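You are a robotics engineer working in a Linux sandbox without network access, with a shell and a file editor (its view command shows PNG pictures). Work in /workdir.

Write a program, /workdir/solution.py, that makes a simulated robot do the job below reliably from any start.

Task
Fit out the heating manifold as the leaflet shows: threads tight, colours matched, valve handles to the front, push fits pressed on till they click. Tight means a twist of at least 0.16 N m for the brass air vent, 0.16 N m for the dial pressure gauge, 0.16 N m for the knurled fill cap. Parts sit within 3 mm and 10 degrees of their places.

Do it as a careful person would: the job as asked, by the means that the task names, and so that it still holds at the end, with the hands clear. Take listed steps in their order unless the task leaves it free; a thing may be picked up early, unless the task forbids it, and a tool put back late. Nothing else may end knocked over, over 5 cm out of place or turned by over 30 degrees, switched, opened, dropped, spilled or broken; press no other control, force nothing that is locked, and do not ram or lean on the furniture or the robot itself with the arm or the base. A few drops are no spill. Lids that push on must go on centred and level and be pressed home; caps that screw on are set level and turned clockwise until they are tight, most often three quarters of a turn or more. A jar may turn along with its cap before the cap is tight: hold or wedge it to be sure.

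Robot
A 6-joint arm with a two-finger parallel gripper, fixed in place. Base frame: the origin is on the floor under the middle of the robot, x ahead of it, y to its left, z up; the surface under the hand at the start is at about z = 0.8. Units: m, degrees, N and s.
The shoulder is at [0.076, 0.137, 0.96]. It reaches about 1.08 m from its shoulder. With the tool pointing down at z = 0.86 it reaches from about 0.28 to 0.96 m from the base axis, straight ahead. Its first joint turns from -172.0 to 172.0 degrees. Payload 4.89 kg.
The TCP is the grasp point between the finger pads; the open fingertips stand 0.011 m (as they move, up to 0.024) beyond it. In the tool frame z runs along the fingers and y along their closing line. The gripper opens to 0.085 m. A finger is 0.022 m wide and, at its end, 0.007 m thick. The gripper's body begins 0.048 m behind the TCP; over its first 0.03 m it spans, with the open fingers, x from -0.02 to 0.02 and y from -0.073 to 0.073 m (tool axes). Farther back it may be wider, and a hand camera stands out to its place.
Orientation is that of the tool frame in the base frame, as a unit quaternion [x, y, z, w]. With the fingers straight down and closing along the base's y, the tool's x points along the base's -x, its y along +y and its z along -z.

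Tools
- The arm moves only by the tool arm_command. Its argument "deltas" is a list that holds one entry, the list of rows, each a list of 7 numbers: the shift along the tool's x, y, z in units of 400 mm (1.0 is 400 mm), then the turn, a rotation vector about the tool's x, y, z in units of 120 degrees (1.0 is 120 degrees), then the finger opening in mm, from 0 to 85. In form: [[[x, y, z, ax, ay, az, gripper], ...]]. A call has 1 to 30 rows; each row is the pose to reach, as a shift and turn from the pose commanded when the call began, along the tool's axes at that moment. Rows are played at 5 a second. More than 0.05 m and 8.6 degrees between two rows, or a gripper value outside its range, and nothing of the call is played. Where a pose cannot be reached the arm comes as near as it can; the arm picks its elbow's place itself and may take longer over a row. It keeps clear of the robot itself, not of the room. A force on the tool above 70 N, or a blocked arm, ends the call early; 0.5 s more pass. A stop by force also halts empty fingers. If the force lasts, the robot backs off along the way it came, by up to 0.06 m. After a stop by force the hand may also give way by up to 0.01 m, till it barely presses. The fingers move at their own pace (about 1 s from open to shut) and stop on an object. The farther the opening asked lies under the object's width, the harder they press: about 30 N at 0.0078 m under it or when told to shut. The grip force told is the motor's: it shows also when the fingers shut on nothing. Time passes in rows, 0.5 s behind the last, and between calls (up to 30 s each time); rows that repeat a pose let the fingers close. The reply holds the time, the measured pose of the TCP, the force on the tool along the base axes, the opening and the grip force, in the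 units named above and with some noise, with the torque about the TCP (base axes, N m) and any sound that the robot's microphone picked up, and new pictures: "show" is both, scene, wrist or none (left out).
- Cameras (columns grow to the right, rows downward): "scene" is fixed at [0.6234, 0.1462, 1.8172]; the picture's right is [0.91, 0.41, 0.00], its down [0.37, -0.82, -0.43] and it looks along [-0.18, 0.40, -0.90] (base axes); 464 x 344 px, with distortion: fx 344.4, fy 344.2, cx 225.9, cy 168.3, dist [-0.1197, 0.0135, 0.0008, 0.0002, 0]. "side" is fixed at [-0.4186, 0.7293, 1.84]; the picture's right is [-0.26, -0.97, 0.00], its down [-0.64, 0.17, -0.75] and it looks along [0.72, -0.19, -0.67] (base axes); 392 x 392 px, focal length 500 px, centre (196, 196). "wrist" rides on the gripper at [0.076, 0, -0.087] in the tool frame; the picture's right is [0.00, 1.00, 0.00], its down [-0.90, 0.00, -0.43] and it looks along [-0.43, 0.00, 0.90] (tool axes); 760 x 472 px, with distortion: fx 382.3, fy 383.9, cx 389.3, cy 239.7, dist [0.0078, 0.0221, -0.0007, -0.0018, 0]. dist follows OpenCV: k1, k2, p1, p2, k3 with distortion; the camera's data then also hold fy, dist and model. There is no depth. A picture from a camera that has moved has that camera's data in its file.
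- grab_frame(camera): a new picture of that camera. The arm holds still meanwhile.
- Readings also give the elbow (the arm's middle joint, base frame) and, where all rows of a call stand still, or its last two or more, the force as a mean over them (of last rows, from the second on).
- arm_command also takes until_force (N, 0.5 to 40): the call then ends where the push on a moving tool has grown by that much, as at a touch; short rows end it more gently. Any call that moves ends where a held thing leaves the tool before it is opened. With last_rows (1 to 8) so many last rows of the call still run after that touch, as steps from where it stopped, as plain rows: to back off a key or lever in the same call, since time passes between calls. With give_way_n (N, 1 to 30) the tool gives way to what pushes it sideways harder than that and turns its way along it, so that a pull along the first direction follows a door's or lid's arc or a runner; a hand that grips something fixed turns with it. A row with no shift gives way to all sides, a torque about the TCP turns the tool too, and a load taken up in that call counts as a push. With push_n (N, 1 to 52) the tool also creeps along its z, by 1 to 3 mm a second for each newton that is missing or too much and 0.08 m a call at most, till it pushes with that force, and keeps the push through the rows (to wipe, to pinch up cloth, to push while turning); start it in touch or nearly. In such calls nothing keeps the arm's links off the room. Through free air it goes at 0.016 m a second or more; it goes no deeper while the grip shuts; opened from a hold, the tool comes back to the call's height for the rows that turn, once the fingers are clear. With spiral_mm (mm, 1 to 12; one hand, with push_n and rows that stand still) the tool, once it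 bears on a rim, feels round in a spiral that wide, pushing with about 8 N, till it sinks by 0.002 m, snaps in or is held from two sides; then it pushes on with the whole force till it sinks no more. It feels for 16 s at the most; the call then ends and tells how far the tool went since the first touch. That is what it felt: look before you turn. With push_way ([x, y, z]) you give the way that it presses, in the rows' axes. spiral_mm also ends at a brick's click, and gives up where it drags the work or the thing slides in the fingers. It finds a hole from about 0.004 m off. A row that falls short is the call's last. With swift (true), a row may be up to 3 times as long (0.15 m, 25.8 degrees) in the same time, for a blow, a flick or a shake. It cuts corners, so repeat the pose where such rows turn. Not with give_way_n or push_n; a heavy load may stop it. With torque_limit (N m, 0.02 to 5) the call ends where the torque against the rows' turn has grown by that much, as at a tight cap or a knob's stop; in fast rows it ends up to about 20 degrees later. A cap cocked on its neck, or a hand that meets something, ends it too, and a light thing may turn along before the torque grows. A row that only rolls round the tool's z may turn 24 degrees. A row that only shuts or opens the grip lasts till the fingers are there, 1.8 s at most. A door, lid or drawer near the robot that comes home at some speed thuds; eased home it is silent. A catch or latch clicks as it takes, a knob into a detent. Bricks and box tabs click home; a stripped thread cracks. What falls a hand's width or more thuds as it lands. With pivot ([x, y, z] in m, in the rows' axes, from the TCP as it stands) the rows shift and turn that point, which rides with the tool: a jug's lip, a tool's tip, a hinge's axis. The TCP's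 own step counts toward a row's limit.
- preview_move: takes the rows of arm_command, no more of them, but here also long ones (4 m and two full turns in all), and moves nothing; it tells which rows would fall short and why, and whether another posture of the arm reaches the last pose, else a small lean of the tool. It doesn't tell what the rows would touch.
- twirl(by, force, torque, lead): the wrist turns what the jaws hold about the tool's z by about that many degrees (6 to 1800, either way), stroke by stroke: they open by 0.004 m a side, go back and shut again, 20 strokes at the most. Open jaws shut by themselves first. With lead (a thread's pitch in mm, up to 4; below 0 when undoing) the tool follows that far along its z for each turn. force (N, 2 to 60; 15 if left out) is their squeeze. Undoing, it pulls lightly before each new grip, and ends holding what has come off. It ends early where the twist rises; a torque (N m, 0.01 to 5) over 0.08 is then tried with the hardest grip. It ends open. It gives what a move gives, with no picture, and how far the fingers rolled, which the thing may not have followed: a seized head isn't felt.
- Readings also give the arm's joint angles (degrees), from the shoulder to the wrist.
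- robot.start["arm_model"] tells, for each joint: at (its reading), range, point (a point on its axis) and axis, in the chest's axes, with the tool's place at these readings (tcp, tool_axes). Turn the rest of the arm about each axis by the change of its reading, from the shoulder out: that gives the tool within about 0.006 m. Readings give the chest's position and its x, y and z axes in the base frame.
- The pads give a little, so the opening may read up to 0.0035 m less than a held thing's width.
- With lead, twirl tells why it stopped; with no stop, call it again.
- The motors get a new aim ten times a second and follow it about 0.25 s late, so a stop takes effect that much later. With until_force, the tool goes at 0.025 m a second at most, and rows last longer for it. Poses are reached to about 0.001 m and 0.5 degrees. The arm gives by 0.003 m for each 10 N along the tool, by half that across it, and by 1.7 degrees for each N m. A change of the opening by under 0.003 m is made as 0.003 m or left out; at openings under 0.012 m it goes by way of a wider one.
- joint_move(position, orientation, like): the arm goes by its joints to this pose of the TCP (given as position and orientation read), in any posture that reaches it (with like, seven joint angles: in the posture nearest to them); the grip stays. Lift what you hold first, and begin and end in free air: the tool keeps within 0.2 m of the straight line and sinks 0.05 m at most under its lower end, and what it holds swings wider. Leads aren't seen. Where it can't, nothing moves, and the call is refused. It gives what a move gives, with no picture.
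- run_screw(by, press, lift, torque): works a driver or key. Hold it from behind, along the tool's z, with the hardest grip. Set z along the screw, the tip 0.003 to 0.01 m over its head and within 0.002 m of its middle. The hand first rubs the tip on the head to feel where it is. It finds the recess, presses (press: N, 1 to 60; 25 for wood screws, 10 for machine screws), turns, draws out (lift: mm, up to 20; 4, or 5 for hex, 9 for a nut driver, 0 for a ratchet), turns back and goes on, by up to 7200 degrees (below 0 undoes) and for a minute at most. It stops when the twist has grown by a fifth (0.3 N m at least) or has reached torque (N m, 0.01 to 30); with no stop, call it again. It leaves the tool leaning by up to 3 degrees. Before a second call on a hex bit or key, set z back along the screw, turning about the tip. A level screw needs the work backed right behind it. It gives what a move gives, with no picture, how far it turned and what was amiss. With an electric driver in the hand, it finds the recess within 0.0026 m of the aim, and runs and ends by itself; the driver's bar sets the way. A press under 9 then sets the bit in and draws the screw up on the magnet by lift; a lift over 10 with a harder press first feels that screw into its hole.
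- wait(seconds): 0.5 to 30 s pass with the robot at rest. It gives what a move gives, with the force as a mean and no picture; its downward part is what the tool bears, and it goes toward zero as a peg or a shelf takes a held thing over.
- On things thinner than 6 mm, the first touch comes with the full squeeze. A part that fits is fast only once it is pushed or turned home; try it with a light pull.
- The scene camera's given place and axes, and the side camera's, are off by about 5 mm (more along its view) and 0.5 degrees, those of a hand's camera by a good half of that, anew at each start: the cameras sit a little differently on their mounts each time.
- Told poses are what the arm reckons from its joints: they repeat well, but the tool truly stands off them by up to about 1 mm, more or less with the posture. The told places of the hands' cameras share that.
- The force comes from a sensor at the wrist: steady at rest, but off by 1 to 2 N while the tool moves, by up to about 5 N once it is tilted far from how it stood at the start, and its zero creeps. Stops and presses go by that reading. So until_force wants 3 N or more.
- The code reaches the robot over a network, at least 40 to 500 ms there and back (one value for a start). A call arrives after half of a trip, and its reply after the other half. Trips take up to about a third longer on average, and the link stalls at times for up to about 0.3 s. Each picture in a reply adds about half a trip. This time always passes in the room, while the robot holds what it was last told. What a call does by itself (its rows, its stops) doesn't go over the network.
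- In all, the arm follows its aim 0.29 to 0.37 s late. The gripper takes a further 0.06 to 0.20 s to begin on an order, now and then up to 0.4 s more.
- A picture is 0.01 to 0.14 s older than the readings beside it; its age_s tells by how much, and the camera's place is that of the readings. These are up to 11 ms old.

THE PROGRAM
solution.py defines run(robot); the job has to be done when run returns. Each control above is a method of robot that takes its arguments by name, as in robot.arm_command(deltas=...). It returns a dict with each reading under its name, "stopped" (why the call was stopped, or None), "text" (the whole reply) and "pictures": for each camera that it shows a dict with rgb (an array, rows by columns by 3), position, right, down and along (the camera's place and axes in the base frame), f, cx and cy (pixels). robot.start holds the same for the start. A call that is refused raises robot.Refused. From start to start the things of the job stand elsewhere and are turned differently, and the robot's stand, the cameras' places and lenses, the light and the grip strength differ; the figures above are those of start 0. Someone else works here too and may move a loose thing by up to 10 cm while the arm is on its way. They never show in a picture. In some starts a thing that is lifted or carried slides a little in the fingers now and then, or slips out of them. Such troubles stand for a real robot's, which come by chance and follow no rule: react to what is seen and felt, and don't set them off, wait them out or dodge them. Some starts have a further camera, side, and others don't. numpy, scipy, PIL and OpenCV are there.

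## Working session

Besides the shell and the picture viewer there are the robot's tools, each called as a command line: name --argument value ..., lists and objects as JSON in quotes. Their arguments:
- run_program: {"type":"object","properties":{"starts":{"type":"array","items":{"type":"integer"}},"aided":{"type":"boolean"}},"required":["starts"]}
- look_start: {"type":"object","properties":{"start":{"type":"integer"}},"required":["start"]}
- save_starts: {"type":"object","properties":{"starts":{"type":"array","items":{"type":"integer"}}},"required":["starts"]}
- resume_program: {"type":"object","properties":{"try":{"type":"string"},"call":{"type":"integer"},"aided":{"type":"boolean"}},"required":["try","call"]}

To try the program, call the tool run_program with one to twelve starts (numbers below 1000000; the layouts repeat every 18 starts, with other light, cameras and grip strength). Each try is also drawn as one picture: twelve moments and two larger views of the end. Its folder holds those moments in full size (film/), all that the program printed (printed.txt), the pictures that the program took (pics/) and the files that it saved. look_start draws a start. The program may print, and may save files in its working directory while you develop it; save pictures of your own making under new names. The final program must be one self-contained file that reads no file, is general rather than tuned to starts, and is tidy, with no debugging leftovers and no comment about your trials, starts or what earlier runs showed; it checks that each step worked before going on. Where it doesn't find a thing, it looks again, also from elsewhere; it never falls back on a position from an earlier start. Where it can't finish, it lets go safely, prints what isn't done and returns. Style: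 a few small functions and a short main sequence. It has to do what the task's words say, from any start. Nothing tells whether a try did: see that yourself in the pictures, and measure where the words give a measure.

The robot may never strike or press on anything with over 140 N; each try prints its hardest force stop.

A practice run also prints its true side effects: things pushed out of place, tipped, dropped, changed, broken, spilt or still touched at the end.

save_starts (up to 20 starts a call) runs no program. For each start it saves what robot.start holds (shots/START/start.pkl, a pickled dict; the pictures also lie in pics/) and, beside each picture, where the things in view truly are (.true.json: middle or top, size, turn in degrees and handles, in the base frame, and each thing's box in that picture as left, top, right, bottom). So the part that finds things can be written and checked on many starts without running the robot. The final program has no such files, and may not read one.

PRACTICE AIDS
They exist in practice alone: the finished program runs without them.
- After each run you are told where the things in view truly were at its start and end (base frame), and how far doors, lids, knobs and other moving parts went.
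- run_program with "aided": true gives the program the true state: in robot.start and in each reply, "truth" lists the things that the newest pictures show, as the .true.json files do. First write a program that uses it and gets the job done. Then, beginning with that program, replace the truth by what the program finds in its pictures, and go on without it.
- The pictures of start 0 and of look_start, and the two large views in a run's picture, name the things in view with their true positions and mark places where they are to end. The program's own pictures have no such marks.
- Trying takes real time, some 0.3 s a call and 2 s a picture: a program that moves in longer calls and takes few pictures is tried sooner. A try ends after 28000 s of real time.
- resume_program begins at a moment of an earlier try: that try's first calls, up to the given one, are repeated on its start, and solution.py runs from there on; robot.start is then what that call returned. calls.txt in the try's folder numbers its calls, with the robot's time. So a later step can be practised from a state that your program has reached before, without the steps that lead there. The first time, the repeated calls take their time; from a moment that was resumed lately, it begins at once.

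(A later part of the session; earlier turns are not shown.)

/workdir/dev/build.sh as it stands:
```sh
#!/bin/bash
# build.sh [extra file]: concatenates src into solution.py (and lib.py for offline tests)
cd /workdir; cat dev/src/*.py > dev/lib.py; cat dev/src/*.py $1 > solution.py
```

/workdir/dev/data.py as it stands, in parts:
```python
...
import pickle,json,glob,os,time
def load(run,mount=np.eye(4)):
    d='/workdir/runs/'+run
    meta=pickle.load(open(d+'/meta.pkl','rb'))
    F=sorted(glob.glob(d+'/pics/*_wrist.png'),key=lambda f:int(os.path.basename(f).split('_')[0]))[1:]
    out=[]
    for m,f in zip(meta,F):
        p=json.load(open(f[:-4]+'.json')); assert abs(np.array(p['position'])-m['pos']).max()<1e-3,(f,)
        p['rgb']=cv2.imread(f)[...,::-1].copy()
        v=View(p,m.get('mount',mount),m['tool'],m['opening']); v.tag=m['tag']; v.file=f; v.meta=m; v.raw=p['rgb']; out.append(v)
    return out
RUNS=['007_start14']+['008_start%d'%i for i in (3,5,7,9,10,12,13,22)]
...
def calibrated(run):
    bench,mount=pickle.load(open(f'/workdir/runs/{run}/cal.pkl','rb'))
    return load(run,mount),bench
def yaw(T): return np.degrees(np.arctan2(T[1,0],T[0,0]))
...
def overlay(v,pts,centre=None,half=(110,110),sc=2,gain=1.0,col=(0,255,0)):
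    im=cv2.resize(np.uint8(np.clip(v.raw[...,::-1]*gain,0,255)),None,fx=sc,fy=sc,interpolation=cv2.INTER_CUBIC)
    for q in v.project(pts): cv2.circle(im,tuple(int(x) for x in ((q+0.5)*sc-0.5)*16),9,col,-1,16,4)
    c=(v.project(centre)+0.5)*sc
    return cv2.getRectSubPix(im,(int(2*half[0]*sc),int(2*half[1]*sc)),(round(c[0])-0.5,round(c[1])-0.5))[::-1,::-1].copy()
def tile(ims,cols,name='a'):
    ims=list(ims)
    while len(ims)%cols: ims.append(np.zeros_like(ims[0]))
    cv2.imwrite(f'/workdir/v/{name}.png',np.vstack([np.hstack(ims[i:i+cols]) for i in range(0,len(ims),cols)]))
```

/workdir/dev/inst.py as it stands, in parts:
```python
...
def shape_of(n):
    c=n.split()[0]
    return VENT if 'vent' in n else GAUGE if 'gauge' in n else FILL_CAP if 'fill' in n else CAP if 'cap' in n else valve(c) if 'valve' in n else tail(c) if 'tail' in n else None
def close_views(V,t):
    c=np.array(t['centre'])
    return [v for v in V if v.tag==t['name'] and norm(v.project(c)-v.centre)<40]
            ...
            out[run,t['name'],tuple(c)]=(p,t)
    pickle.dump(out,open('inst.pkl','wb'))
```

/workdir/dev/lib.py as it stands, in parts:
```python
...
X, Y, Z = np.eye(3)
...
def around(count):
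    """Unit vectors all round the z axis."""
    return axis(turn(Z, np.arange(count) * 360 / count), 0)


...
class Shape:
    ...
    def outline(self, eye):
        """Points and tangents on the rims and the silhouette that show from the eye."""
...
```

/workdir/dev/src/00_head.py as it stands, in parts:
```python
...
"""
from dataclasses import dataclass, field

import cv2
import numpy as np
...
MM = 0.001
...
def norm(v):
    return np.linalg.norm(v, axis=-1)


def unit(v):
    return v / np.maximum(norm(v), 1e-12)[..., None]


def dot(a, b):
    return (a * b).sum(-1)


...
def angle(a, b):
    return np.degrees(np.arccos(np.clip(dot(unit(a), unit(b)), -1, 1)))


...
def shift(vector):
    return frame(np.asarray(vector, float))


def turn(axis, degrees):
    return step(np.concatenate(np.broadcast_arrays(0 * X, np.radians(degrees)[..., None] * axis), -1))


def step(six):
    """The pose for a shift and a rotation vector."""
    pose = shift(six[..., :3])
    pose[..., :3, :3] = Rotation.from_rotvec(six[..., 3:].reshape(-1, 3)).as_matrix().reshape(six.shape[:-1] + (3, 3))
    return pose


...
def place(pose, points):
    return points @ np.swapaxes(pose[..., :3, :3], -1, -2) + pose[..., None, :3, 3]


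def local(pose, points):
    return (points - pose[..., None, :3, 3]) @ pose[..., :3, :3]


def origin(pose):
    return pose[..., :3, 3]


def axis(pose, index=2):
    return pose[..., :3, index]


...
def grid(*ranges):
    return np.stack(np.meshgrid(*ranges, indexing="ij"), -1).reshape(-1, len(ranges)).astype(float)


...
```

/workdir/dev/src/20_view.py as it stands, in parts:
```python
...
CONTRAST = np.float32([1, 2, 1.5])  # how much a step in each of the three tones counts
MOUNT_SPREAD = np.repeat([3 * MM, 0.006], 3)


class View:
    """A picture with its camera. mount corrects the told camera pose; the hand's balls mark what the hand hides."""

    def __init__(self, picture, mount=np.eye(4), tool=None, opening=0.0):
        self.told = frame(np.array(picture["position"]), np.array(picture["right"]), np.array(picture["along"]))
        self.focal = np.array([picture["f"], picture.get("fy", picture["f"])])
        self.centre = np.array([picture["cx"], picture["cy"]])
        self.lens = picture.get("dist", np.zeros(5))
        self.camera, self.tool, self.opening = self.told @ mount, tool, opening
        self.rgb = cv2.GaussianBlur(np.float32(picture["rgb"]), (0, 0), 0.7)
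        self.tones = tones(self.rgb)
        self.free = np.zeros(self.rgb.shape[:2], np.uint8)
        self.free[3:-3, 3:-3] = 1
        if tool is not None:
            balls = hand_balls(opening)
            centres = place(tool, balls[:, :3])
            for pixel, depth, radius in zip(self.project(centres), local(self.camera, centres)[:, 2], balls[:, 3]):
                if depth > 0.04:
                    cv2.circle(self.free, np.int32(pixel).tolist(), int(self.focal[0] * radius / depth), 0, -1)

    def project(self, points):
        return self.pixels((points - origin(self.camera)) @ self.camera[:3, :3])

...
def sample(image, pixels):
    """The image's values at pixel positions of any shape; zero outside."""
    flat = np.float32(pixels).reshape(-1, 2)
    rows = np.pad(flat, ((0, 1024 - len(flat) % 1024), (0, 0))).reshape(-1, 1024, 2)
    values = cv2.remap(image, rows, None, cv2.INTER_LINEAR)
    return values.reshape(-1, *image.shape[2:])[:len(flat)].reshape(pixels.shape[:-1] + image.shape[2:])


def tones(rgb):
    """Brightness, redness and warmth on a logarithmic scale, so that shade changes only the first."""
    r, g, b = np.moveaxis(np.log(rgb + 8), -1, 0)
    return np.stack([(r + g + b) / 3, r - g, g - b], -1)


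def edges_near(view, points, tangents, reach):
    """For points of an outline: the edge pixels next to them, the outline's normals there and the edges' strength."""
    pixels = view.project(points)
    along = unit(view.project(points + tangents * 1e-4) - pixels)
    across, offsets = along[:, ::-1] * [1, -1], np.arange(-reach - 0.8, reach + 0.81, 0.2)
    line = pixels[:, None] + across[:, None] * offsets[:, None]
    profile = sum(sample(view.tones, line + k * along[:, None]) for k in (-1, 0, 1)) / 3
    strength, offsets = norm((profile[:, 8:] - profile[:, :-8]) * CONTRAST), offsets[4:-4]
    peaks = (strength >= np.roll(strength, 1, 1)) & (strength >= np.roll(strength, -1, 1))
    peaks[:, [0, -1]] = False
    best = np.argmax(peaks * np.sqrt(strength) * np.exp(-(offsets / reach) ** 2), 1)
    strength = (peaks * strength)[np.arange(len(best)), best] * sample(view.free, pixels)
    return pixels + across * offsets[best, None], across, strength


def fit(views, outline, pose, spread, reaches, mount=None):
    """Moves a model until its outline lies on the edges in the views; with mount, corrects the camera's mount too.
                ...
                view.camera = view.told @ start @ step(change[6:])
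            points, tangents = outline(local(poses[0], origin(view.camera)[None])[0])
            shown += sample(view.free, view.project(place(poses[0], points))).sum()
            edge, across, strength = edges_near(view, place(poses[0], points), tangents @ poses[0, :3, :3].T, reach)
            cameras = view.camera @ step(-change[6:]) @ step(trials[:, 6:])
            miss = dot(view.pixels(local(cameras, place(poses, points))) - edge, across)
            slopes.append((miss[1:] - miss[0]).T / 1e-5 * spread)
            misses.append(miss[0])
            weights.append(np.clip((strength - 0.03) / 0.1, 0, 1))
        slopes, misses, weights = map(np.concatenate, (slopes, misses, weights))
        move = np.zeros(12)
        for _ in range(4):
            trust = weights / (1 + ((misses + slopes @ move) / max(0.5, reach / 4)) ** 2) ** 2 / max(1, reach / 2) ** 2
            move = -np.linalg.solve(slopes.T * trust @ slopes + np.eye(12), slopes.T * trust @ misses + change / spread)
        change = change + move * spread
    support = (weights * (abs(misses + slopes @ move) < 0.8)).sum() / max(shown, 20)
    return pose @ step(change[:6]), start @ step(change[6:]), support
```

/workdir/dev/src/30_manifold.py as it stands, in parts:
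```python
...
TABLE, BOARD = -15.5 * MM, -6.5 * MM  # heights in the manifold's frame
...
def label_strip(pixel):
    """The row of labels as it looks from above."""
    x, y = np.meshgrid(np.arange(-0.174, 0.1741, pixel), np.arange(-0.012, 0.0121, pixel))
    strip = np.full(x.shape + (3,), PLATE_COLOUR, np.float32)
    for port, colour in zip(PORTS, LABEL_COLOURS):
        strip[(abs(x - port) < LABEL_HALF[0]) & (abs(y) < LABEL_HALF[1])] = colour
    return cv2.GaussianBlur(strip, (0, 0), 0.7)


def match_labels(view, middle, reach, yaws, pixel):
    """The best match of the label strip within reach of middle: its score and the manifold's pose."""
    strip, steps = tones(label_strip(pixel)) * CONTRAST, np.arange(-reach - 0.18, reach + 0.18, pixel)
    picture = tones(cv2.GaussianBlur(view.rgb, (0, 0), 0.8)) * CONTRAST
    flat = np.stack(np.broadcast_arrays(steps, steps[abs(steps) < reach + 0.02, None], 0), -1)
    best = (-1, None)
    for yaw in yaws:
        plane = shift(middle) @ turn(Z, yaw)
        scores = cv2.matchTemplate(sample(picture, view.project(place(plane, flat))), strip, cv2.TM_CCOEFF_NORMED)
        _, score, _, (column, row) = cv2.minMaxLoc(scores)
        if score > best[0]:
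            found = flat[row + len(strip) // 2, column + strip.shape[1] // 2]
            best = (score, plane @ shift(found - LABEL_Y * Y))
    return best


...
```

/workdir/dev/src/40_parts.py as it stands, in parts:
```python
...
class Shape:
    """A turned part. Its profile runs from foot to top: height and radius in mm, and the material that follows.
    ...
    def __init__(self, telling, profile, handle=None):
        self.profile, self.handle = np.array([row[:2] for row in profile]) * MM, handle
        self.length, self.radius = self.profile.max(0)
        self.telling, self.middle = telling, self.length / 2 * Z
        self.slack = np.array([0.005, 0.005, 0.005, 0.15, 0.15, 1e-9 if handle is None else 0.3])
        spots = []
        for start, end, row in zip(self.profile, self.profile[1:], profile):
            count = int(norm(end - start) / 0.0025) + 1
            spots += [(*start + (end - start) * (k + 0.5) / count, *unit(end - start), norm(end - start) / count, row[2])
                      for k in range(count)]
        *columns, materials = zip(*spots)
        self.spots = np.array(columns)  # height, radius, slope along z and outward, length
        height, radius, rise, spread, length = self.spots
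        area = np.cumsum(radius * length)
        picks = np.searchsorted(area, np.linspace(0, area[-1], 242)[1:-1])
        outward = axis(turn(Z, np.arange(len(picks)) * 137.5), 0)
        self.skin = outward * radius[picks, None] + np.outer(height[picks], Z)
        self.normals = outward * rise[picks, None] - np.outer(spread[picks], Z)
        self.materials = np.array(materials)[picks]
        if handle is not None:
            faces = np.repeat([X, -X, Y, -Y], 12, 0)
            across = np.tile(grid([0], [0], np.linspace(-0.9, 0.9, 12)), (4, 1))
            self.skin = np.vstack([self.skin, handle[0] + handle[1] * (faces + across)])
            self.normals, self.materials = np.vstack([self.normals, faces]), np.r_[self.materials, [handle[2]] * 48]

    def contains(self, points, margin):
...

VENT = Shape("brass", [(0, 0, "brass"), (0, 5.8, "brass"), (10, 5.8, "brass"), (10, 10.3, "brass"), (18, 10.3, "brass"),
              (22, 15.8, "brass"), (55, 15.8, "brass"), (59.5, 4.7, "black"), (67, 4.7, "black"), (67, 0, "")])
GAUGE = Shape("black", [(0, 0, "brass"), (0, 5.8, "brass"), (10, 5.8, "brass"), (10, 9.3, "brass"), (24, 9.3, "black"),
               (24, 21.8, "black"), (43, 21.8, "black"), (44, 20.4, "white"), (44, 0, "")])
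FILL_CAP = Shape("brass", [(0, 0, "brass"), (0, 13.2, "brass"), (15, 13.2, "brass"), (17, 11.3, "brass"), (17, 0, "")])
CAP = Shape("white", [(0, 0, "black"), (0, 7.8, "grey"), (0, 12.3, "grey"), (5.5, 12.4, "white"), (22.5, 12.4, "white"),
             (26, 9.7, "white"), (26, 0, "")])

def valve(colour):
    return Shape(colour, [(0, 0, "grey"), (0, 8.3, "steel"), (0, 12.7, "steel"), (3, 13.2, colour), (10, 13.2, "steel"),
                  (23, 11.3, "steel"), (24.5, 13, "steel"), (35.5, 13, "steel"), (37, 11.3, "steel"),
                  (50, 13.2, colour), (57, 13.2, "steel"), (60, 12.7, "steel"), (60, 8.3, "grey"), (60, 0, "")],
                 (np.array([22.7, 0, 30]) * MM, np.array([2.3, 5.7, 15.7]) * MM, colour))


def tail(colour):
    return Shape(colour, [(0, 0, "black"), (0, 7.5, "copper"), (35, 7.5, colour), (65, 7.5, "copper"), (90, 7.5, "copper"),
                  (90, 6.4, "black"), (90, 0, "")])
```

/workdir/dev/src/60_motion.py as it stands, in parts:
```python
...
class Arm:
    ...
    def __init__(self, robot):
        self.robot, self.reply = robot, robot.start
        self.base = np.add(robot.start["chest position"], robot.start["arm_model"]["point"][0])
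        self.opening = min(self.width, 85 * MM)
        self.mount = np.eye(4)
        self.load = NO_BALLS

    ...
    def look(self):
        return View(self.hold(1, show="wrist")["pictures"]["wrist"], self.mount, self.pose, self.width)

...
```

```bash
cd /workdir/dev; python - <<'E'
s=open('src/20_view.py').read()
s=s.replace('''MOUNT_SPREAD = np.repeat([3 * MM, 0.006], 3)
''','''MOUNT_SPREAD = np.repeat([3 * MM, 0.006], 3)
MATERIALS = {  # how common each is, and the mean and spread of its tones, counted from those of the kit board
    "board": (3, (0, 0, 0), (0.25, 0.04, 0.07)), "table": (3, (0.15, -0.08, -0.18), (0.2, 0.022, 0.03)),
    "brass": (1, (-0.6, 0.14, 0.68), (0.35, 0.06, 0.2)), "copper": (1, (-0.77, 0.48, 0.4), (0.25, 0.12, 0.2)),
    "steel": (1, (-0.35, -0.08, -0.2), (0.3, 0.07, 0.11)), "grey": (1, (-0.45, -0.15, -0.27), (0.4, 0.055, 0.075)),
    "white": (1, (0.32, -0.135, -0.225), (0.28, 0.028, 0.035)), "black": (1, (-1.25, -0.08, -0.19), (0.4, 0.09, 0.11)),
    "red": (1, (-0.88, 0.8, -0.02), (0.25, 0.17, 0.08)), "blue": (1, (-0.69, -0.4, -0.71), (0.25, 0.13, 0.13)),
    "yellow": (1, (-0.59, 0.085, 1.15), (0.25, 0.04, 0.25)), "any": (3, (-0.5, 0.05, 0), (0.8, 0.3, 0.5))}
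''')
s=s.replace('''    def __init__(self, picture, mount=np.eye(4), tool=None, opening=0.0):''','''    def __init__(self, picture, mount=np.eye(4), balance=0.0, tool=None, opening=0.0):''')
s=s.replace('''        self.rgb = cv2.GaussianBlur(np.float32(picture["rgb"]), (0, 0), 0.7)
        self.tones = tones(self.rgb)
        self.free = np.zeros(self.rgb.shape[:2], np.uint8)''','''        self.rgb = picture["rgb"]
        self.tones = tones(self.rgb, 0.7) - np.float32(balance)
        self.free = np.zeros(self.rgb.shape[:2], np.uint8)''')
s=s.replace('''    def project(self, points):''','''    @cached_property
    def likeness(self):
        """For each material and pixel: by how much the pixel's tones speak for that material, as a logarithm."""
        shares, means, spreads = map(np.float32, zip(*MATERIALS.values()))
        odds = np.stack([np.exp(-0.5 * ((self.tones - mean) / spread) ** 2 @ np.ones(3, np.float32)) / spread.prod()
                         for mean, spread in zip(means, spreads)]) + 1e-4
        odds[-1] = np.tensordot(shares / shares.sum(), odds, 1)
        return np.float16(np.log(odds / odds[-1]).clip(-2, 3))

    def evidence(self, pixels, materials):
        """The likeness at the pixels to the materials with these numbers, and whether the pixels show the room."""
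        column, row = np.moveaxis(np.int32(pixels + 0.5).clip(0, np.subtract(self.free.shape[::-1], 1)), -1, 0)
        return np.float32(self.likeness[materials, row, column]), self.free[row, column]

    def project(self, points):''')
s=s.replace('''def tones(rgb):''','''def tones(rgb, blur):''').replace('np.log(rgb + 8)','np.log(cv2.GaussianBlur(np.float32(rgb), (0, 0), blur) + 8)')
s=s.replace('''    strength = (peaks * strength)[np.arange(len(best)), best] * sample(view.free, pixels)
    return pixels + across * offsets[best, None], across, strength''','''    edges = pixels + across * offsets[best, None]
    askew = norm((sample(view.tones, edges + 0.8 * along) - sample(view.tones, edges - 0.8 * along)) * CONTRAST)
    return edges, across, ((peaks * strength)[np.arange(len(best)), best] - 1.5 * askew) * sample(view.free, pixels)''')
s=s.replace('np.clip((strength - 0.03) / 0.1, 0, 1)','np.clip((strength - 0.01) / 0.08, 0, 1)')
open('src/20_view.py','w').write(s)
s=open('src/00_head.py').read()
s=s.replace('from dataclasses import dataclass, field\n','from dataclasses import dataclass\nfrom functools import cached_property\n')
open('src/00_head.py','w').write(s)
s=open('src/30_manifold.py').read()
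s=s.replace('return cv2.GaussianBlur(strip, (0, 0), 0.7)','return tones(strip, 0.7)').replace('tones(label_strip(pixel)) * CONTRAST','label_strip(pixel) * CONTRAST').replace('tones(cv2.GaussianBlur(view.rgb, (0, 0), 0.8))','tones(view.rgb, 1.1)')
open('src/30_manifold.py','w').write(s)
s=open('src/40_parts.py').read()
s=s.replace('''        self.materials = np.array(materials)[picks]
''','''        materials = np.array(materials)[picks].tolist()
''').replace('''            self.normals, self.materials = np.vstack([self.normals, faces]), np.r_[self.materials, [handle[2]] * 48]
''','''            self.normals, materials = np.vstack([self.normals, faces]), materials + [telling[0]] * len(faces)
        self.materials = np.array([list(MATERIALS).index(name) for name in materials])
        self.telling = [list(MATERIALS).index(name) for name in telling]
        self.weights = np.bincount(self.materials)[self.materials] ** -0.5 * (np.array(materials) != "any")
''').replace('self.telling, self.middle = telling, self.length / 2 * Z','self.middle = self.length / 2 * Z')
s=s.replace('VENT = Shape("brass", [','VENT = Shape(["brass"], [').replace('GAUGE = Shape("black", [','GAUGE = Shape(["black", "white"], [').replace('FILL_CAP = Shape("brass", [(0, 0, "brass"), ','FILL_CAP = Shape(["brass"], [(0, 0, "black"), (0, 5.5, "brass"), ').replace('\nCAP = Shape("white", [','\nCAP = Shape(["white"], [')
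s=s.replace('Shape(colour, [(0, 0, "grey")','Shape([colour, "steel"], [(0, 0, "grey")').replace('Shape(colour, [(0, 0, "black"), (0, 7.5, "copper"), (35','Shape([colour, "copper"], [(0, 0, "black"), (0, 7.5, "any"), (35').replace('* MM, colour))','* MM))')
open('src/40_parts.py','w').write(s)
s=open('src/60_motion.py').read()
s=s.replace('self.mount, self.pose, self.width)','self.mount, self.balance, self.pose, self.width)').replace('self.mount = np.eye(4)','self.mount, self.balance = np.eye(4), 0.0')
open('src/60_motion.py','w').write(s)
s=open('data.py').read()
s=s.replace("def load(run,mount=np.eye(4)):","def load(run,mount=np.eye(4),balance=0.0):").replace("v=View(p,m.get('mount',mount),m['tool'],m['opening'])","v=View(p,m.get('mount',mount),m.get('balance',balance),m['tool'],m['opening'])")
s=s.replace("    return load(run,mount),bench","    V=load(run,mount); b=board_tone([v for v in V if v.tag=='cal'],bench)\n    for v in V: v.tones-=b\n    return V,bench")
open('data.py','w').write(s)
E
cat > src/45_find.py <<'E'


# ---------------------------------------------------------------- finding parts

RANDOM = np.random.default_rng(0)


def board_tone(views, bench):
    points = place(bench, grid(np.linspace(-0.32, 0.32, 33), np.linspace(-0.17, -0.07, 11), [BOARD]))
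    pixels = [view.project(points) for view in views]
    return np.median(np.vstack([sample(view.tones, at)[sample(view.free, at) > 0]
                                for view, at in zip(views, pixels)]), 0)


def floor_under(bench, points, margin=0.0):
    """The height of the board or the table under the points."""
    at = local(bench, points)
    on_board = (abs(at[..., 0]) < 0.33 + margin) & (abs(at[..., 1] + 0.035) < 0.14 + margin)
    return origin(bench)[2] + np.where(on_board, BOARD, TABLE)


def in_manifold(bench, points):
    at = local(bench, points)
    return (abs(at[..., 0]) < 0.18) & (abs(at[..., 1]) < 0.02)


def colour_score(views, shape, poses):
    """How well the colours in the views suit the part at each pose: its own on it, and others just round it."""
    on, on_area, off, off_area = 0, 1e-6, 0, 1e-6
    for index, view in enumerate(views):
        some, seen = slice(index % 2, None, 2), np.linalg.inv(view.camera) @ poses
        points, normals = place(seen, shape.skin[some]), shape.normals[some] @ np.swapaxes(seen[..., :3, :3], -1, -2)
        facing = -dot(unit(points), normals)
        rim = abs(facing) < 0.25
        likeness, free = view.evidence(view.pixels(points + normals * rim[..., None] * 0.003), shape.materials[some])
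        front, rim = (facing > 0.25) * facing * shape.weights[some], rim * free * shape.weights[some]
        on, on_area = on + (front * free * likeness).sum(-1), on_area + (front * (0.3 + 0.7 * free)).sum(-1)
        off, off_area = off + (rim * np.maximum(likeness, 0)).sum(-1), off_area + rim.sum(-1)
    return on / on_area - 0.6 * off / off_area


def seeds(views, bench, shape, count):
    """The places on the bench where the part's telling colours stand out most."""
    flat = grid(np.arange(-0.55, 0.55, 0.004), np.arange(-0.45, 0.3, 0.004), [0]).reshape(275, -1, 3)
    found, size = [], np.sqrt(shape.radius * shape.length / 2) / 0.008
    for height in BOARD + np.array([shape.radius, shape.length * 0.6]):
        points, total, seen = place(bench, flat + height * Z), 0, 1.0
        for view in views:
            likeness, free = view.evidence(view.project(points), np.array(shape.telling)[:, None, None])
            total, seen = total + free * np.maximum([likeness[0], likeness.max(0)], -0.5), seen + free
        means = np.where(in_manifold(bench, points), -0.5, total / seen)
        contrast = sum(cv2.GaussianBlur(mean, (0, 0), size) - cv2.GaussianBlur(mean, (0, 0), 3 * size) for mean in means)
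        peaks = (contrast == cv2.dilate(contrast, np.ones((7, 7)))) & (contrast > 0)
        found += zip(contrast[peaks], points[peaks])
    places = []
    for _, point in sorted(found, key=lambda peak: -peak[0]):
        if all(norm((point - other)[:2]) > 0.02 for other in places):
            places.append(point)
    return places[:count]


def search_pose(views, bench, shape, seed, tilts, count):
    """The part's best pose near the seed by colour alone: many guesses, of which the best are varied."""
    yaws, rolls = RANDOM.uniform(0, 360, (2, count))
    middles = shift(seed + RANDOM.normal(0, 0.3 * shape.length, (count, 3)) * [1, 1, 0] * RANDOM.random((count, 1)))
    middles = middles @ turn(Z, yaws) @ turn(Y, RANDOM.choice(tilts, count)) @ turn(Z, rolls)
    for spread in (1, 0.7, 0.5, 0.35, 0.2, 0):
        poses = middles @ shift(-shape.middle)
        skin = place(poses, shape.skin[::2])
        poses[:, 2, 3] += (floor_under(bench, skin, -0.003) - skin[..., 2]).max(-1)
        scores = colour_score(views, shape, poses) - 5 * in_manifold(bench, skin).mean(-1)
        best = poses[np.argsort(-scores)[:count // 25]]
        changes = RANDOM.normal(0, spread, (8, len(best), 6)) * [0.005, 0.005, 0.005, 0.1, 0.1, 0.6]
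        changes[0] = 0
        middles = (best @ shift(shape.middle) @ step(changes)).reshape(-1, 4, 4)
    return scores.max(), best[0]


def settle(views, shape, guesses):
    """Fits the part's outline to the views from each guess. Returns the best fit's quality and pose."""
    results = []
    for guess in guesses:
        pose, _, support = fit(views, shape.outline, guess, shape.slack, [4, 3, 2, 2])
        results.append((support, colour_score(views, shape, pose), pose))
    return max(results, key=lambda r: r[0] + 0.25 * r[1])


def best_views(views, point, count):
    """The nearest views that show the point."""
    showing = [view for view in views if sample(view.free, view.project(point))]
    return sorted(showing, key=lambda view: norm(origin(view.camera) - point))[:count]
E
./build.sh; cat > t_find.py <<'E'
from inst import *
import sys
I=pickle.load(open('inst.pkl','rb'))
for run in [RUNS[int(i)] for i in sys.argv[1]]:
    V,bench=calibrated(run); V=[v for v in V if v.tag in('survey',)]
    names=sorted({n for (r,n,c) in I if r==run})
    for n in names:
        if len(sys.argv)>2 and not any(k in n for k in sys.argv[2:]): continue
        S=shape_of(n); T=[p for (r,m,c),(p,t) in I.items() if r==run and m==n]
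        t0=time.time(); sd=seeds(V,bench,S,10); t1=time.time()
        R=[]
        for k,s in enumerate(sd):
            W=best_views(V,s,6)
            if len(W)<2: continue
            G=[search_pose(W,bench,S,s,t,c) for t,c in (([0],100),([90,90,90,90,30,60,180],300))]
            sup,col,p=settle(W,S,[g[1] for g in G])
            d=[norm(place(p,S.middle[None])-place(q,S.middle[None]))[0] for q in T]; j=np.argmin(d)
            a=angle(axis(p),axis(T[j]))
            R.append((k,max(g[0] for g in G),sup,col,d[j],min(a,180-a) if S.handle else a,local(bench,place(p,S.middle[None]))[0]))
        good=[r for r in R if r[4]<0.012]; bad=[r for r in R if r[4]>=0.012]
        f=max(bad,key=lambda r:r[2]+.25*r[3]) if bad else None
        print(run[9:],n.replace('push fit ','')[:10],' '.join('[#%d s%.2f c%.1f %.0fmm %.0f°]'%(r[0],r[2],r[3],r[4]*1e3,r[5]) for r in good),'| #%d s%.2f c%.1f'%(f[0],f[2],f[3]) if f else '',np.round(f[6][:2],2) if f else '',flush=True)
E
export OMP_NUM_THREADS=1 OPENBLAS_NUM_THREADS=1; time (python t_find.py 01 > f1.txt & python t_find.py 36 > f2.txt; wait); cat f1.txt f2.txt
```

```text
14 blue bande [#5 s0.38 c0.4 0mm 2°] | #4 s0.16 c0.8 [-0.54  0.08]
14 blue valve [#2 s0.54 c0.8 1mm 1°] | #4 s0.12 c0.9 [-0.53 -0.1 ]
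14 brass air  [#0 s0.40 c1.9 2mm 3°] | #2 s0.17 c0.1 [0.12 0.03]
14 dial press [#1 s0.63 c1.7 0mm 2°] | #2 s0.24 c0.9 [-0.42  0.13]
14 knurled fi [#0 s0.68 c1.7 1mm 2°] | #3 s0.20 c2.0 [-0.23 -0.14]
14 red banded [#0 s0.36 c1.3 1mm 2°] [#7 s0.35 c1.3 1mm 2°] [#8 s0.36 c1.1 2mm 2°] | #9 s0.25 c0.5 [-0.33  0.3 ]
14 red valve [#0 s0.60 c1.0 2mm 0°] | #5 s0.16 c1.0 [0.37 0.29]
14 white cap [#0 s0.73 c1.4 1mm 1°] [#2 s0.72 c1.4 1mm 1°] [#3 s0.29 c2.0 1mm 87°] | #4 s0.52 c1.0 [ 0.08 -0.04]
14 yellow ban [#2 s0.32 c0.8 2mm 0°] [#7 s0.32 c0.5 1mm 4°] | #8 s0.13 c0.8 [-0.31  0.22]
14 yellow val [#3 s0.53 c0.8 1mm 1°] | #6 s0.12 c1.2 [0.37 0.29]
3 blue bande [#6 s0.39 c0.4 1mm 3°] | #4 s0.13 c0.7 [-0.58  0.06]
3 blue valve [#2 s0.62 c1.1 1mm 1°] | #8 s0.17 c1.0 [ 0.39 -0.04]
3 brass air  [#1 s0.33 c1.7 2mm 8°] | #0 s0.12 c0.5 [ 0.08 -0.11]
3 dial press [#3 s0.37 c1.6 2mm 0°] | #1 s0.21 c0.8 [-0.42  0.13]
3 knurled fi [#0 s0.65 c2.5 1mm 2°] | #6 s0.43 c2.0 [-0.1 -0.3]
3 red banded [#0 s0.41 c1.2 4mm 7°] [#4 s0.38 c1.5 2mm 4°] | #1 s0.24 c0.6 [-0.32  0.23]
3 red valve  | #3 s0.35 c1.0 [-0.27 -0.06]
3 white cap [#0 s0.70 c2.0 1mm 1°] [#1 s0.68 c2.4 1mm 1°] [#2 s0.67 c1.7 1mm 0°] | #7 s0.50 c0.7 [-0.14 -0.04]
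3 yellow ban [#2 s0.33 c0.7 3mm 1°] [#6 s0.32 c0.9 2mm 1°] | #1 s0.14 c0.6 [-0.28  0.23]
3 yellow val [#3 s0.48 c1.1 3mm 4°] | #8 s0.39 c-0.0 [-0.09 -0.34]
7 blue bande [#7 s0.44 c0.5 1mm 2°] | #0 s0.23 c0.8 [-0.07 -0.05]
7 blue valve [#2 s0.58 c1.2 1mm 1°] | #6 s0.10 c0.9 [-0.53 -0.1 ]
7 brass air  [#0 s0.43 c1.7 1mm 4°] | #1 s0.12 c0.8 [-0.05 -0.16]
7 dial press [#1 s0.56 c1.3 1mm 2°] | #3 s0.20 c0.6 [-0.43  0.13]
7 knurled fi [#0 s0.68 c2.5 1mm 1°] | #3 s0.31 c1.6 [-0.18 -0.07]
7 red banded [#0 s0.41 c1.3 2mm 1°] [#5 s0.44 c1.4 2mm 1°] | #6 s0.20 c0.5 [-0.32  0.23]
7 red valve [#0 s0.57 c1.2 2mm 0°] | #4 s0.13 c0.8 [0.28 0.16]
7 white cap [#0 s0.70 c1.8 1mm 0°] [#1 s0.74 c1.5 1mm 1°] [#2 s0.43 c2.3 1mm 11°] | #3 s0.43 c1.2 [ 0.09 -0.04]
7 yellow ban [#2 s0.38 c0.9 2mm 1°] [#6 s0.35 c1.1 1mm 2°] | #0 s0.31 c0.4 [-0.32  0.23]
7 yellow val [#3 s0.39 c1.0 5mm 10°] | #9 s0.37 c0.7 [-0.26  0.01]
12 blue bande [#6 s0.44 c0.4 1mm 3°] | #9 s0.19 c0.6 [-0.59 -0.11]
12 blue valve  | #8 s0.40 c0.6 [-0.26  0.  ]
12 brass air  [#0 s0.41 c1.5 0mm 4°] [#1 s0.40 c1.5 1mm 4°] | #3 s0.13 c0.4 [0.14 0.04]
12 dial press [#1 s0.59 c2.1 1mm 2°] | #2 s0.13 c1.0 [-0.43  0.13]
12 knurled fi [#0 s0.65 c2.5 1mm 2°] | #9 s0.55 c1.2 [ 0.02 -0.04]
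12 red banded [#0 s0.42 c1.2 1mm 1°] [#4 s0.43 c1.4 1mm 1°] | #9 s0.46 c-0.5 [ 0.26 -0.05]
12 red valve [#1 s0.61 c1.3 2mm 0°] | #5 s0.18 c0.5 [-0.52 -0.1 ]
12 white cap [#0 s0.63 c1.8 1mm 4°] [#1 s0.38 c2.1 4mm 110°] [#2 s0.74 c2.0 0mm 1°] | #7 s0.19 c1.6 [0.4  0.05]
12 yellow ban [#1 s0.37 c0.8 2mm 2°] [#6 s0.40 c1.1 2mm 2°] | #0 s0.31 c0.2 [-0.3   0.19]
12 yellow val [#3 s0.49 c1.2 1mm 1°] | #8 s0.20 c0.6 [-0.52 -0.1 ]
real	0m57.477s
user	1m48.624s
sys	0m1.134s
```

```bash
cd /workdir/dev; python - <<'E'
s=open('src/45_find.py').read()
a=s.index('def search_pose'); b=s.index('def settle')
s=s[:a]+'''def guesses_near(views, bench, shape, seed, stances):
    """For each stance the part's best pose near the seed, by colour alone, best first. The best of many are varied."""
    count = 40 if shape.handle is None else 160
    scatter = RANDOM.normal(0, 0.3 * shape.length, (len(stances), count, 3)) * RANDOM.random((count, 1)) ** 0.5
    middles = shift(seed + scatter) @ stances[:, None] @ turn(Z, RANDOM.uniform(0, 360, count))
    for spread in (1, 0.7, 0.5, 0.3, 0):
        poses = middles @ shift(-shape.middle)
        skin = place(poses, shape.skin[::2])
        poses[..., 2, 3] += (floor_under(bench, skin, -0.003) - skin[..., 2]).max(-1)
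        scores = colour_score(views, shape, poses) - 5 * in_manifold(bench, skin).mean(-1)
        best = np.take_along_axis(poses, np.argsort(-scores)[:, :2, None, None], 1)
        changes = RANDOM.normal(0, spread, (len(stances), 2, 10, 6)) * [0.005, 0.005, 0.005, 0, 0, 0.6]
        changes[:, :, 0] = 0
        middles = (best[:, :, None] @ shift(shape.middle) @ step(changes)).reshape(len(stances), -1, 4, 4)
    return best[np.argsort(-scores.max(1)), 0]


'''+s[b:]
s=s.replace('''RANDOM = np.random.default_rng(0)
''','''RANDOM = np.random.default_rng(0)
UPRIGHT = np.eye(4)[None]
TOPPLED = np.concatenate([turn(around(16), 90), turn(around(8), 55), turn(around(6), 27), turn(X[None], 180)])
''')
open('src/45_find.py','w').write(s)
s=open('t_find.py').read()
s=s.replace('''            G=[search_pose(W,bench,S,s,t,c) for t,c in (([0],100),([90,90,90,90,30,60,180],300))]
            sup,col,p=settle(W,S,[g[1] for g in G])
''','''            sup,col,p=settle(W,S,guesses_near(W,bench,S,s,UPRIGHT))
            if sup+.25*col<0.85 and k<5:
                sup,col,p=settle(W,S,[p,*guesses_near(W,bench,S,s,TOPPLED)[:8]])
''').replace('max(g[0] for g in G)','0')
open('t_find.py','w').write(s)
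E
./build.sh; export OMP_NUM_THREADS=1 OPENBLAS_NUM_THREADS=1; time (python t_find.py 012 cap valve vent gauge > f1.txt & python t_find.py 467 cap valve vent gauge > f2.txt; wait); cat f1.txt f2.txt
```

```text
14 blue valve [#2 s0.53 c0.7 1mm 1°] | #4 s0.11 c0.9 [-0.53 -0.09]
14 brass air  [#0 s0.43 c1.9 1mm 1°] | #4 s0.20 c-0.0 [-0.15  0.04]
14 dial press [#1 s0.63 c1.7 0mm 2°] | #2 s0.19 c0.8 [-0.42  0.13]
14 knurled fi [#0 s0.51 c1.4 1mm 16°] | #3 s0.36 c1.7 [-0.22 -0.14]
14 red valve [#0 s0.60 c1.0 2mm 0°] | #3 s0.34 c0.4 [-0.32  0.33]
14 white cap [#0 s0.75 c1.4 1mm 1°] [#2 s0.70 c1.5 1mm 1°] [#3 s0.30 c2.0 2mm 87°] | #4 s0.52 c1.0 [ 0.09 -0.04]
14 yellow val [#3 s0.54 c0.8 1mm 1°] | #0 s0.11 c0.8 [ 0.09 -0.04]
3 blue valve [#2 s0.61 c1.1 1mm 1°] | #1 s0.08 c1.0 [-0.52 -0.09]
3 brass air  [#1 s0.32 c2.1 1mm 1°] | #2 s0.19 c0.3 [0.15 0.04]
3 dial press [#3 s0.36 c1.4 2mm 2°] | #1 s0.23 c0.7 [-0.42  0.13]
3 knurled fi [#0 s0.63 c2.6 1mm 2°] | #3 s0.20 c1.8 [-0.09 -0.3 ]
3 red valve [#3 s0.40 c0.8 3mm 6°] | #2 s0.42 c0.8 [-0.26 -0.07]
3 white cap [#0 s0.70 c1.9 1mm 1°] [#1 s0.68 c2.5 1mm 0°] [#2 s0.68 c1.7 1mm 0°] | #9 s0.15 c1.7 [-0.16  0.15]
3 yellow val [#3 s0.48 c1.1 1mm 1°] | #0 s0.16 c0.9 [ 0.08 -0.04]
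5 blue valve [#2 s0.65 c1.0 2mm 1°] | #1 s0.11 c0.9 [-0.52 -0.08]
5 brass air  [#0 s0.68 c1.3 1mm 1°] | #3 s0.21 c0.5 [-0.15  0.04]
5 dial press [#1 s0.68 c2.1 1mm 1°] | #2 s0.23 c0.8 [-0.42  0.13]
5 knurled fi [#0 s0.68 c2.5 1mm 1°] | #4 s0.30 c1.6 [0.15 0.03]
5 red valve [#0 s0.62 c1.3 1mm 1°] | #3 s0.25 c0.7 [-0.14 -0.05]
5 white cap [#0 s0.74 c1.9 0mm 1°] [#1 s0.60 c1.3 1mm 0°] [#2 s0.65 c1.5 1mm 1°] | #4 s0.38 c1.0 [ 0.1  -0.04]
5 yellow val [#2 s0.53 c1.1 3mm 1°] | #1 s0.21 c1.4 [ 0.08 -0.05]
9 blue valve [#2 s0.65 c1.2 0mm 0°] | #1 s0.09 c0.9 [-0.52 -0.09]
9 brass air  [#0 s0.38 c1.9 2mm 3°] | #4 s0.22 c0.2 [-0.15  0.04]
9 dial press [#0 s0.61 c2.2 1mm 2°] | #2 s0.19 c0.8 [-0.42  0.13]
9 knurled fi [#0 s0.72 c2.6 0mm 1°] | #3 s0.30 c1.7 [-0.43 -0.02]
9 red valve [#0 s0.48 c0.8 0mm 0°] | #3 s0.19 c0.9 [-0.14 -0.05]
9 white cap [#0 s0.76 c1.9 0mm 1°] [#1 s0.71 c1.9 0mm 0°] [#2 s0.65 c1.3 1mm 3°] | #8 s0.18 c1.7 [-0.2   0.15]
9 yellow val [#5 s0.54 c1.2 1mm 1°] | #0 s0.15 c1.1 [ 0.07 -0.04]
12 blue valve  | #8 s0.53 c0.3 [-0.26  0.  ]
12 brass air  [#0 s0.43 c1.5 1mm 2°] [#1 s0.41 c1.5 1mm 2°] | #4 s0.16 c0.4 [0.33 0.19]
12 dial press [#1 s0.58 c2.2 1mm 2°] | #2 s0.28 c0.6 [-0.42  0.14]
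12 knurled fi [#0 s0.63 c2.5 1mm 2°] | #2 s0.28 c2.0 [-0.33  0.02]
12 red valve [#1 s0.61 c1.3 2mm 0°] | #3 s0.22 c0.5 [-0.14 -0.04]
12 white cap [#0 s0.66 c1.7 1mm 1°] [#1 s0.37 c2.1 4mm 111°] [#2 s0.73 c2.0 0mm 1°] | #4 s0.28 c0.8 [ 0.15 -0.04]
12 yellow val [#3 s0.52 c1.1 2mm 1°] | #0 s0.19 c0.3 [ 0.07 -0.05]
13 blue valve [#2 s0.61 c1.2 1mm 1°] | #1 s0.10 c0.9 [-0.53 -0.09]
13 brass air  [#0 s0.45 c1.6 2mm 3°] | #3 s0.20 c0.2 [0.15 0.04]
13 dial press [#0 s0.62 c2.2 0mm 1°] | #9 s0.09 c1.0 [ 0.44 -0.  ]
13 knurled fi [#0 s0.74 c2.3 1mm 1°] | #2 s0.17 c1.7 [-0.2  -0.09]
13 red valve [#0 s0.58 c1.2 1mm 0°] | #2 s0.20 c0.6 [-0.14 -0.04]
13 white cap [#0 s0.71 c2.2 1mm 1°] [#1 s0.72 c1.7 1mm 0°] [#5 s0.74 c2.1 0mm 1°] | #2 s0.22 c1.8 [-0.29 -0.1 ]
13 yellow val  | #0 s0.18 c0.9 [ 0.08 -0.04]
real	2m19.388s
user	4m31.226s
sys	0m2.127s
```

```bash
cd /workdir/dev; cat > t_dbg.py <<'E'
from inst import *
I=pickle.load(open('inst.pkl','rb'))
ims=[]
for run,key in [('007_start14','white'),('008_start12','white'),('008_start12','blue push'),('008_start13','yellow push'),('008_start3','red push')]:
    V,bench=calibrated(run)
    for (r,n,c),(p,t) in I.items():
        if r!=run or key not in n or not t['tilt']: continue
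        S=shape_of(n); c=np.array(c); SV=[v for v in V if v.tag=='survey']; W=best_views(SV,c,6); C=close_views(V,t)
        print(run,n,settle(W,S,[p])[:2],settle(C,S,[p])[:2], [round(norm((s-c)[:2])*1e3) for s in seeds(SV,bench,S,12)])
        for v in C[:2]+W[:4]:
            h=0.045*380/norm(origin(v.camera)-c)
            im=overlay(v,place(p,S.outline(local(p,origin(v.camera)[None])[0])[0])[::1000],c,(h,h),130/h,1.2)
            ims.append(cv2.resize(im,(260,260)))
tile(ims,6)
E
python t_dbg.py
```

```text
007_start14 white push fit cap (np.float64(0.5518051249868918), np.float64(1.3549211021680558)) (np.float64(0.6190088869051169), np.float64(1.1363862136377856)) [103, 366, 113, 1, 198, 165, 390, 348, 492, 365, 317, 326]
008_start12 white push fit cap (np.float64(0.6047424876361812), np.float64(1.1660179950429261)) (np.float64(0.5734985980790915), np.float64(1.0562132408983398)) [187, 6, 343, 296, 233, 199, 509, 191, 436, 433, 612, 677]
008_start12 blue push fit valve (np.float64(0.4789994514330022), np.float64(1.0670495439346266)) (np.float64(0.5730653297244095), np.float64(1.4488298205769554)) [282, 245, 190, 561, 303, 260, 12, 681, 28, 31, 720, 161]
008_start13 yellow push fit valve (np.float64(0.3846167558858196), np.float64(0.8026339967775882)) (np.float64(0.39304206907287126), np.float64(1.2884992910212592)) [273, 500, 241, 77, 215, 10, 376, 287, 230, 258, 296, 653]
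008_start3 red push fit valve (np.float64(0.36338114786052894), np.float64(0.5705051241700146)) (np.float64(0.3353541497196254), np.float64(0.8236660761635217)) [529, 285, 16, 17, 177, 326, 682, 543, 183, 202, 268, 199]
```

View /workdir/v/a.png

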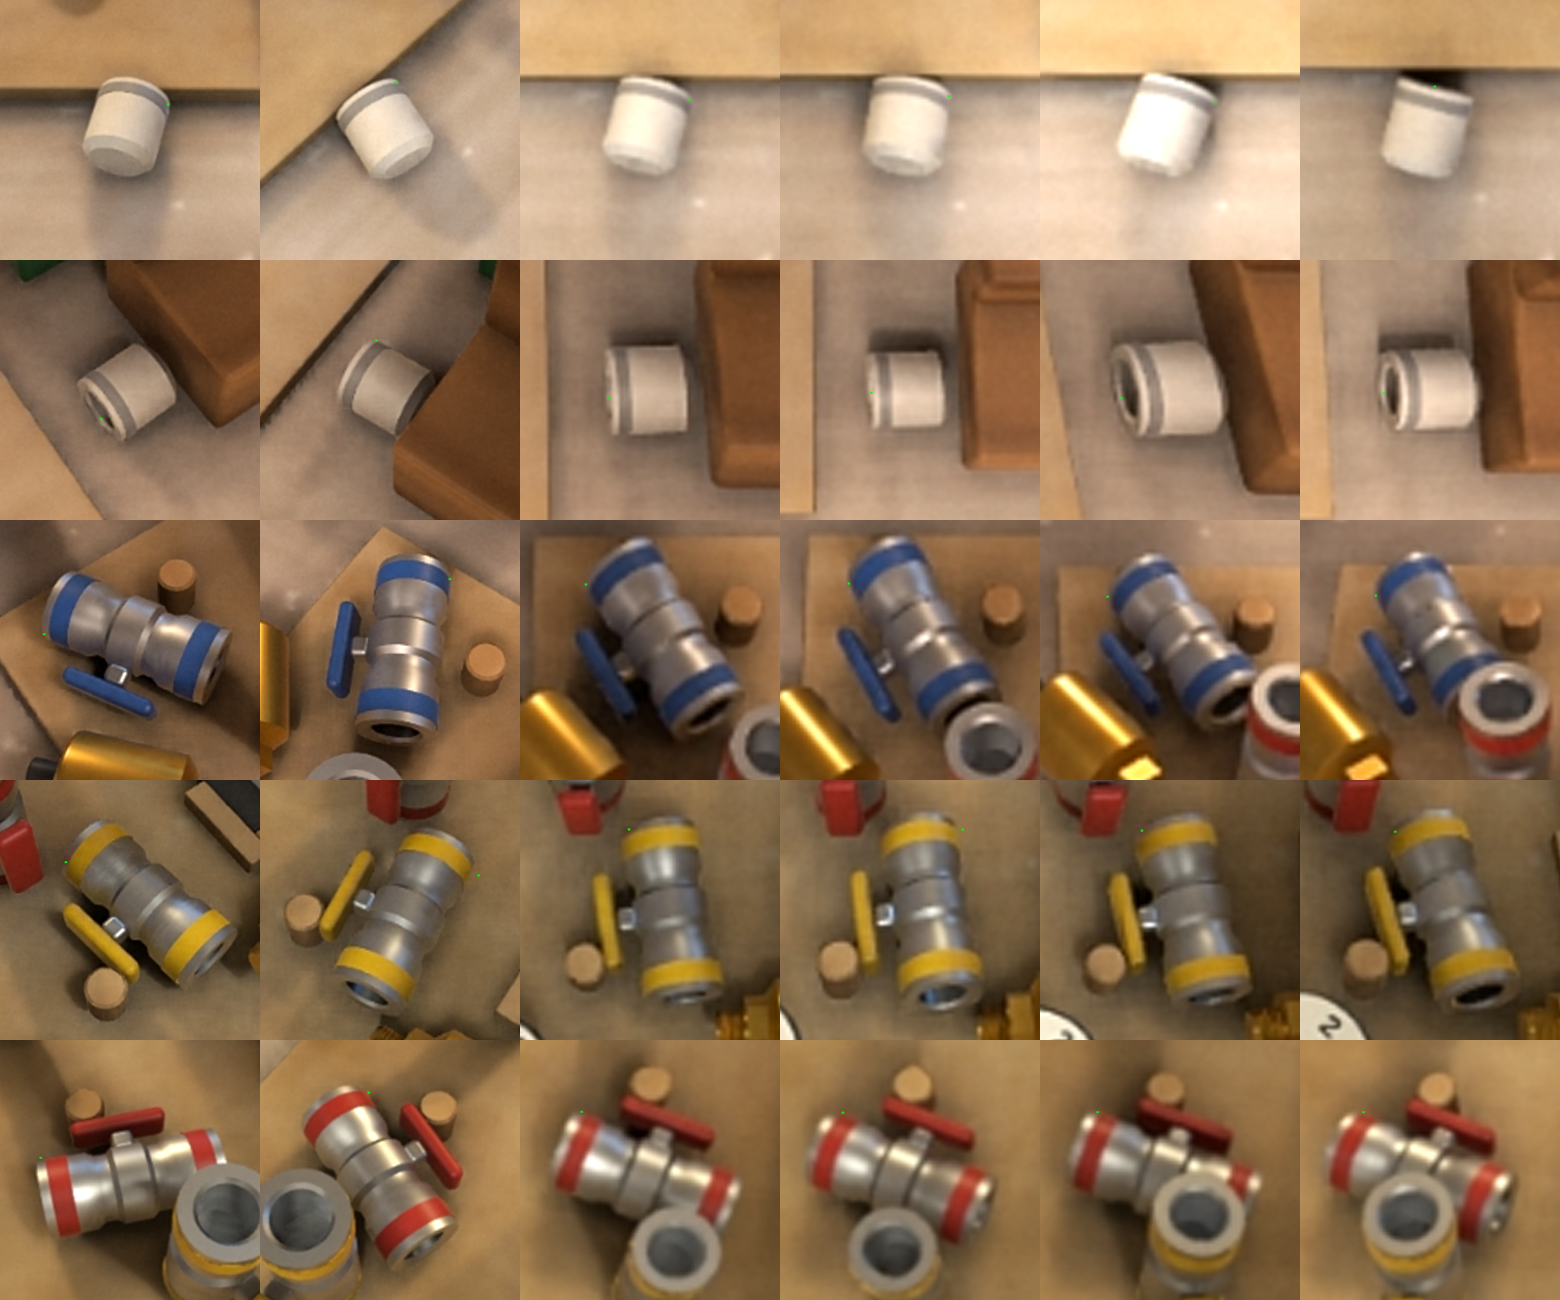

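```bash
cd /workdir/dev; python - <<'E'
s=open('src/40_parts.py').read()
s=s.replace('[(0, 0, "black"), (0, 7.8, "grey"), (0, 12.3, "grey"), (5.5, 12.4, "white")','[(0, 0, "any"), (0, 8.3, "white"), (0, 11.8, "white"), (2, 12.4, "any"), (5.5, 12.4, "white")')
s=s.replace('[(0, 0, "grey"), (0, 8.3, "steel")','[(0, 0, "any"), (0, 8.3, "steel")').replace('(60, 8.3, "grey")','(60, 8.3, "any")')
open('src/40_parts.py','w').write(s)
s=open('src/45_find.py').read()
s=s.replace('''    for spread in (1, 0.7, 0.5, 0.3, 0):''','''    for spread in (1, 0.8, 0.6, 0.4, 0.3, 0.2, 0):''')
s=s.replace('''[0.005, 0.005, 0.005, 0, 0, 0.6]
''','''[0.005, 0.005, 0.005, sway, sway, 0.6]
''').replace('''    count = 40 if shape.handle is None else 160
''','''    count, sway = 40 if shape.handle is None else 160, 0.1 * (len(stances) > 1)
''')
s=s.replace('''    return best[np.argsort(-scores.max(1)), 0]
''','''    scores = scores.max(1)
    return scores.max(), best[scores > scores.max() - 0.35, 0]
''')
open('src/45_find.py','w').write(s)
s=open('t_find.py').read()
s=s.replace("guesses_near(W,bench,S,s,UPRIGHT))","guesses_near(W,bench,S,s,UPRIGHT)[1])")
s=s.replace('''            if sup+.25*col<0.85 and k<5:
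                sup,col,p=settle(W,S,[p,*guesses_near(W,bench,S,s,TOPPLED)[:8]])
''','''            if sup+.25*col<0.85:
                sc,G=guesses_near(W,bench,S,s,TOPPLED)
                if sc>0.7: sup,col,p=settle(W,S,[p,*G])
''').replace("        if len(sys.argv)>2 and","        if not any(t['tilt'] for (r,m,c),(p,t) in I.items() if r==run and m==n): continue\n        if len(sys.argv)>2 and").replace("flush=True","'%.0fs'%(time.time()-t0),flush=True")
open('t_find.py','w').write(s)
E
./build.sh; export OMP_NUM_THREADS=1 OPENBLAS_NUM_THREADS=1; time (python t_find.py 0128  > f1.txt & python t_find.py 4567 > f2.txt; wait); cat f1.txt f2.txt
```

```text
14 brass air  [#0 s0.44 c2.0 1mm 2°] | #1 s0.16 c-0.4 [-0.05 -0.19] 8s
14 dial press [#1 s0.63 c1.8 0mm 2°] | #2 s0.29 c0.7 [-0.41  0.14] 7s
14 knurled fi [#0 s0.52 c1.5 2mm 14°] | #3 s0.36 c1.6 [-0.22 -0.14] 9s
14 white cap [#0 s0.71 c1.6 1mm 2°] [#2 s0.70 c1.5 1mm 1°] [#3 s0.55 c2.2 1mm 2°] | #8 s0.37 c1.8 [-0.17  0.13] 16s
3 brass air  [#1 s0.34 c2.1 1mm 1°] | #0 s0.14 c-0.1 [ 0.08 -0.11] 8s
3 dial press [#3 s0.37 c1.5 2mm 2°] | #1 s0.24 c0.7 [-0.43  0.13] 7s
3 red valve  | #6 s0.08 c0.9 [ 0.42 -0.05] 13s
5 white cap [#0 s0.74 c2.1 1mm 1°] [#1 s0.56 c2.0 1mm 0°] [#2 s0.65 c2.0 1mm 1°] | #7 s0.39 c1.8 [0.19 0.14] 15s
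22 brass air  [#0 s0.35 c1.9 3mm 4°] | #6 s0.11 c-0.2 [0.35 0.19] 7s
22 white cap [#0 s0.65 c1.9 1mm 3°] [#1 s0.67 c2.0 1mm 0°] [#4 s0.58 c2.0 0mm 1°] | #7 s0.21 c2.0 [-0.03  0.13] 14s
9 brass air  [#0 s0.39 c2.0 1mm 4°] | #1 s0.14 c-0.0 [ 0.05 -0.12] 8s
9 white cap [#0 s0.70 c1.9 0mm 0°] [#1 s0.71 c1.8 1mm 1°] [#2 s0.66 c1.7 1mm 3°] | #8 s0.41 c1.7 [-0.2   0.15] 15s
10 brass air  [#0 s0.43 c1.6 1mm 1°] | #9 s0.16 c-0.6 [-0.41  0.11] 8s
10 dial press [#2 s0.46 c1.0 1mm 2°] [#3 s0.47 c1.0 2mm 2°] | #4 s0.19 c1.1 [-0.43  0.13] 8s
12 blue valve [#6 s0.47 c1.2 0mm 1°] [#8 s0.48 c1.2 0mm 1°] [#9 s0.47 c1.3 0mm 1°] | #4 s0.14 c0.8 [-0.53 -0.09] 16s
12 brass air  [#0 s0.40 c1.7 1mm 4°] [#1 s0.40 c1.7 1mm 4°] | #5 s0.16 c0.6 [0.33 0.19] 8s
12 white cap [#0 s0.68 c1.8 1mm 3°] [#1 s0.61 c2.2 0mm 1°] [#2 s0.70 c2.1 0mm 1°] | #3 s0.42 c0.9 [ 0.08 -0.04] 14s
13 brass air  [#0 s0.45 c1.6 1mm 2°] | #8 s0.15 c-0.5 [-0.42  0.11] 8s
13 yellow val [#5 s0.38 c0.9 1mm 7°] | #4 s0.22 c0.6 [-0.3   0.16] 15s
real	1m48.537s
user	3m30.338s
sys	0m1.060s
```

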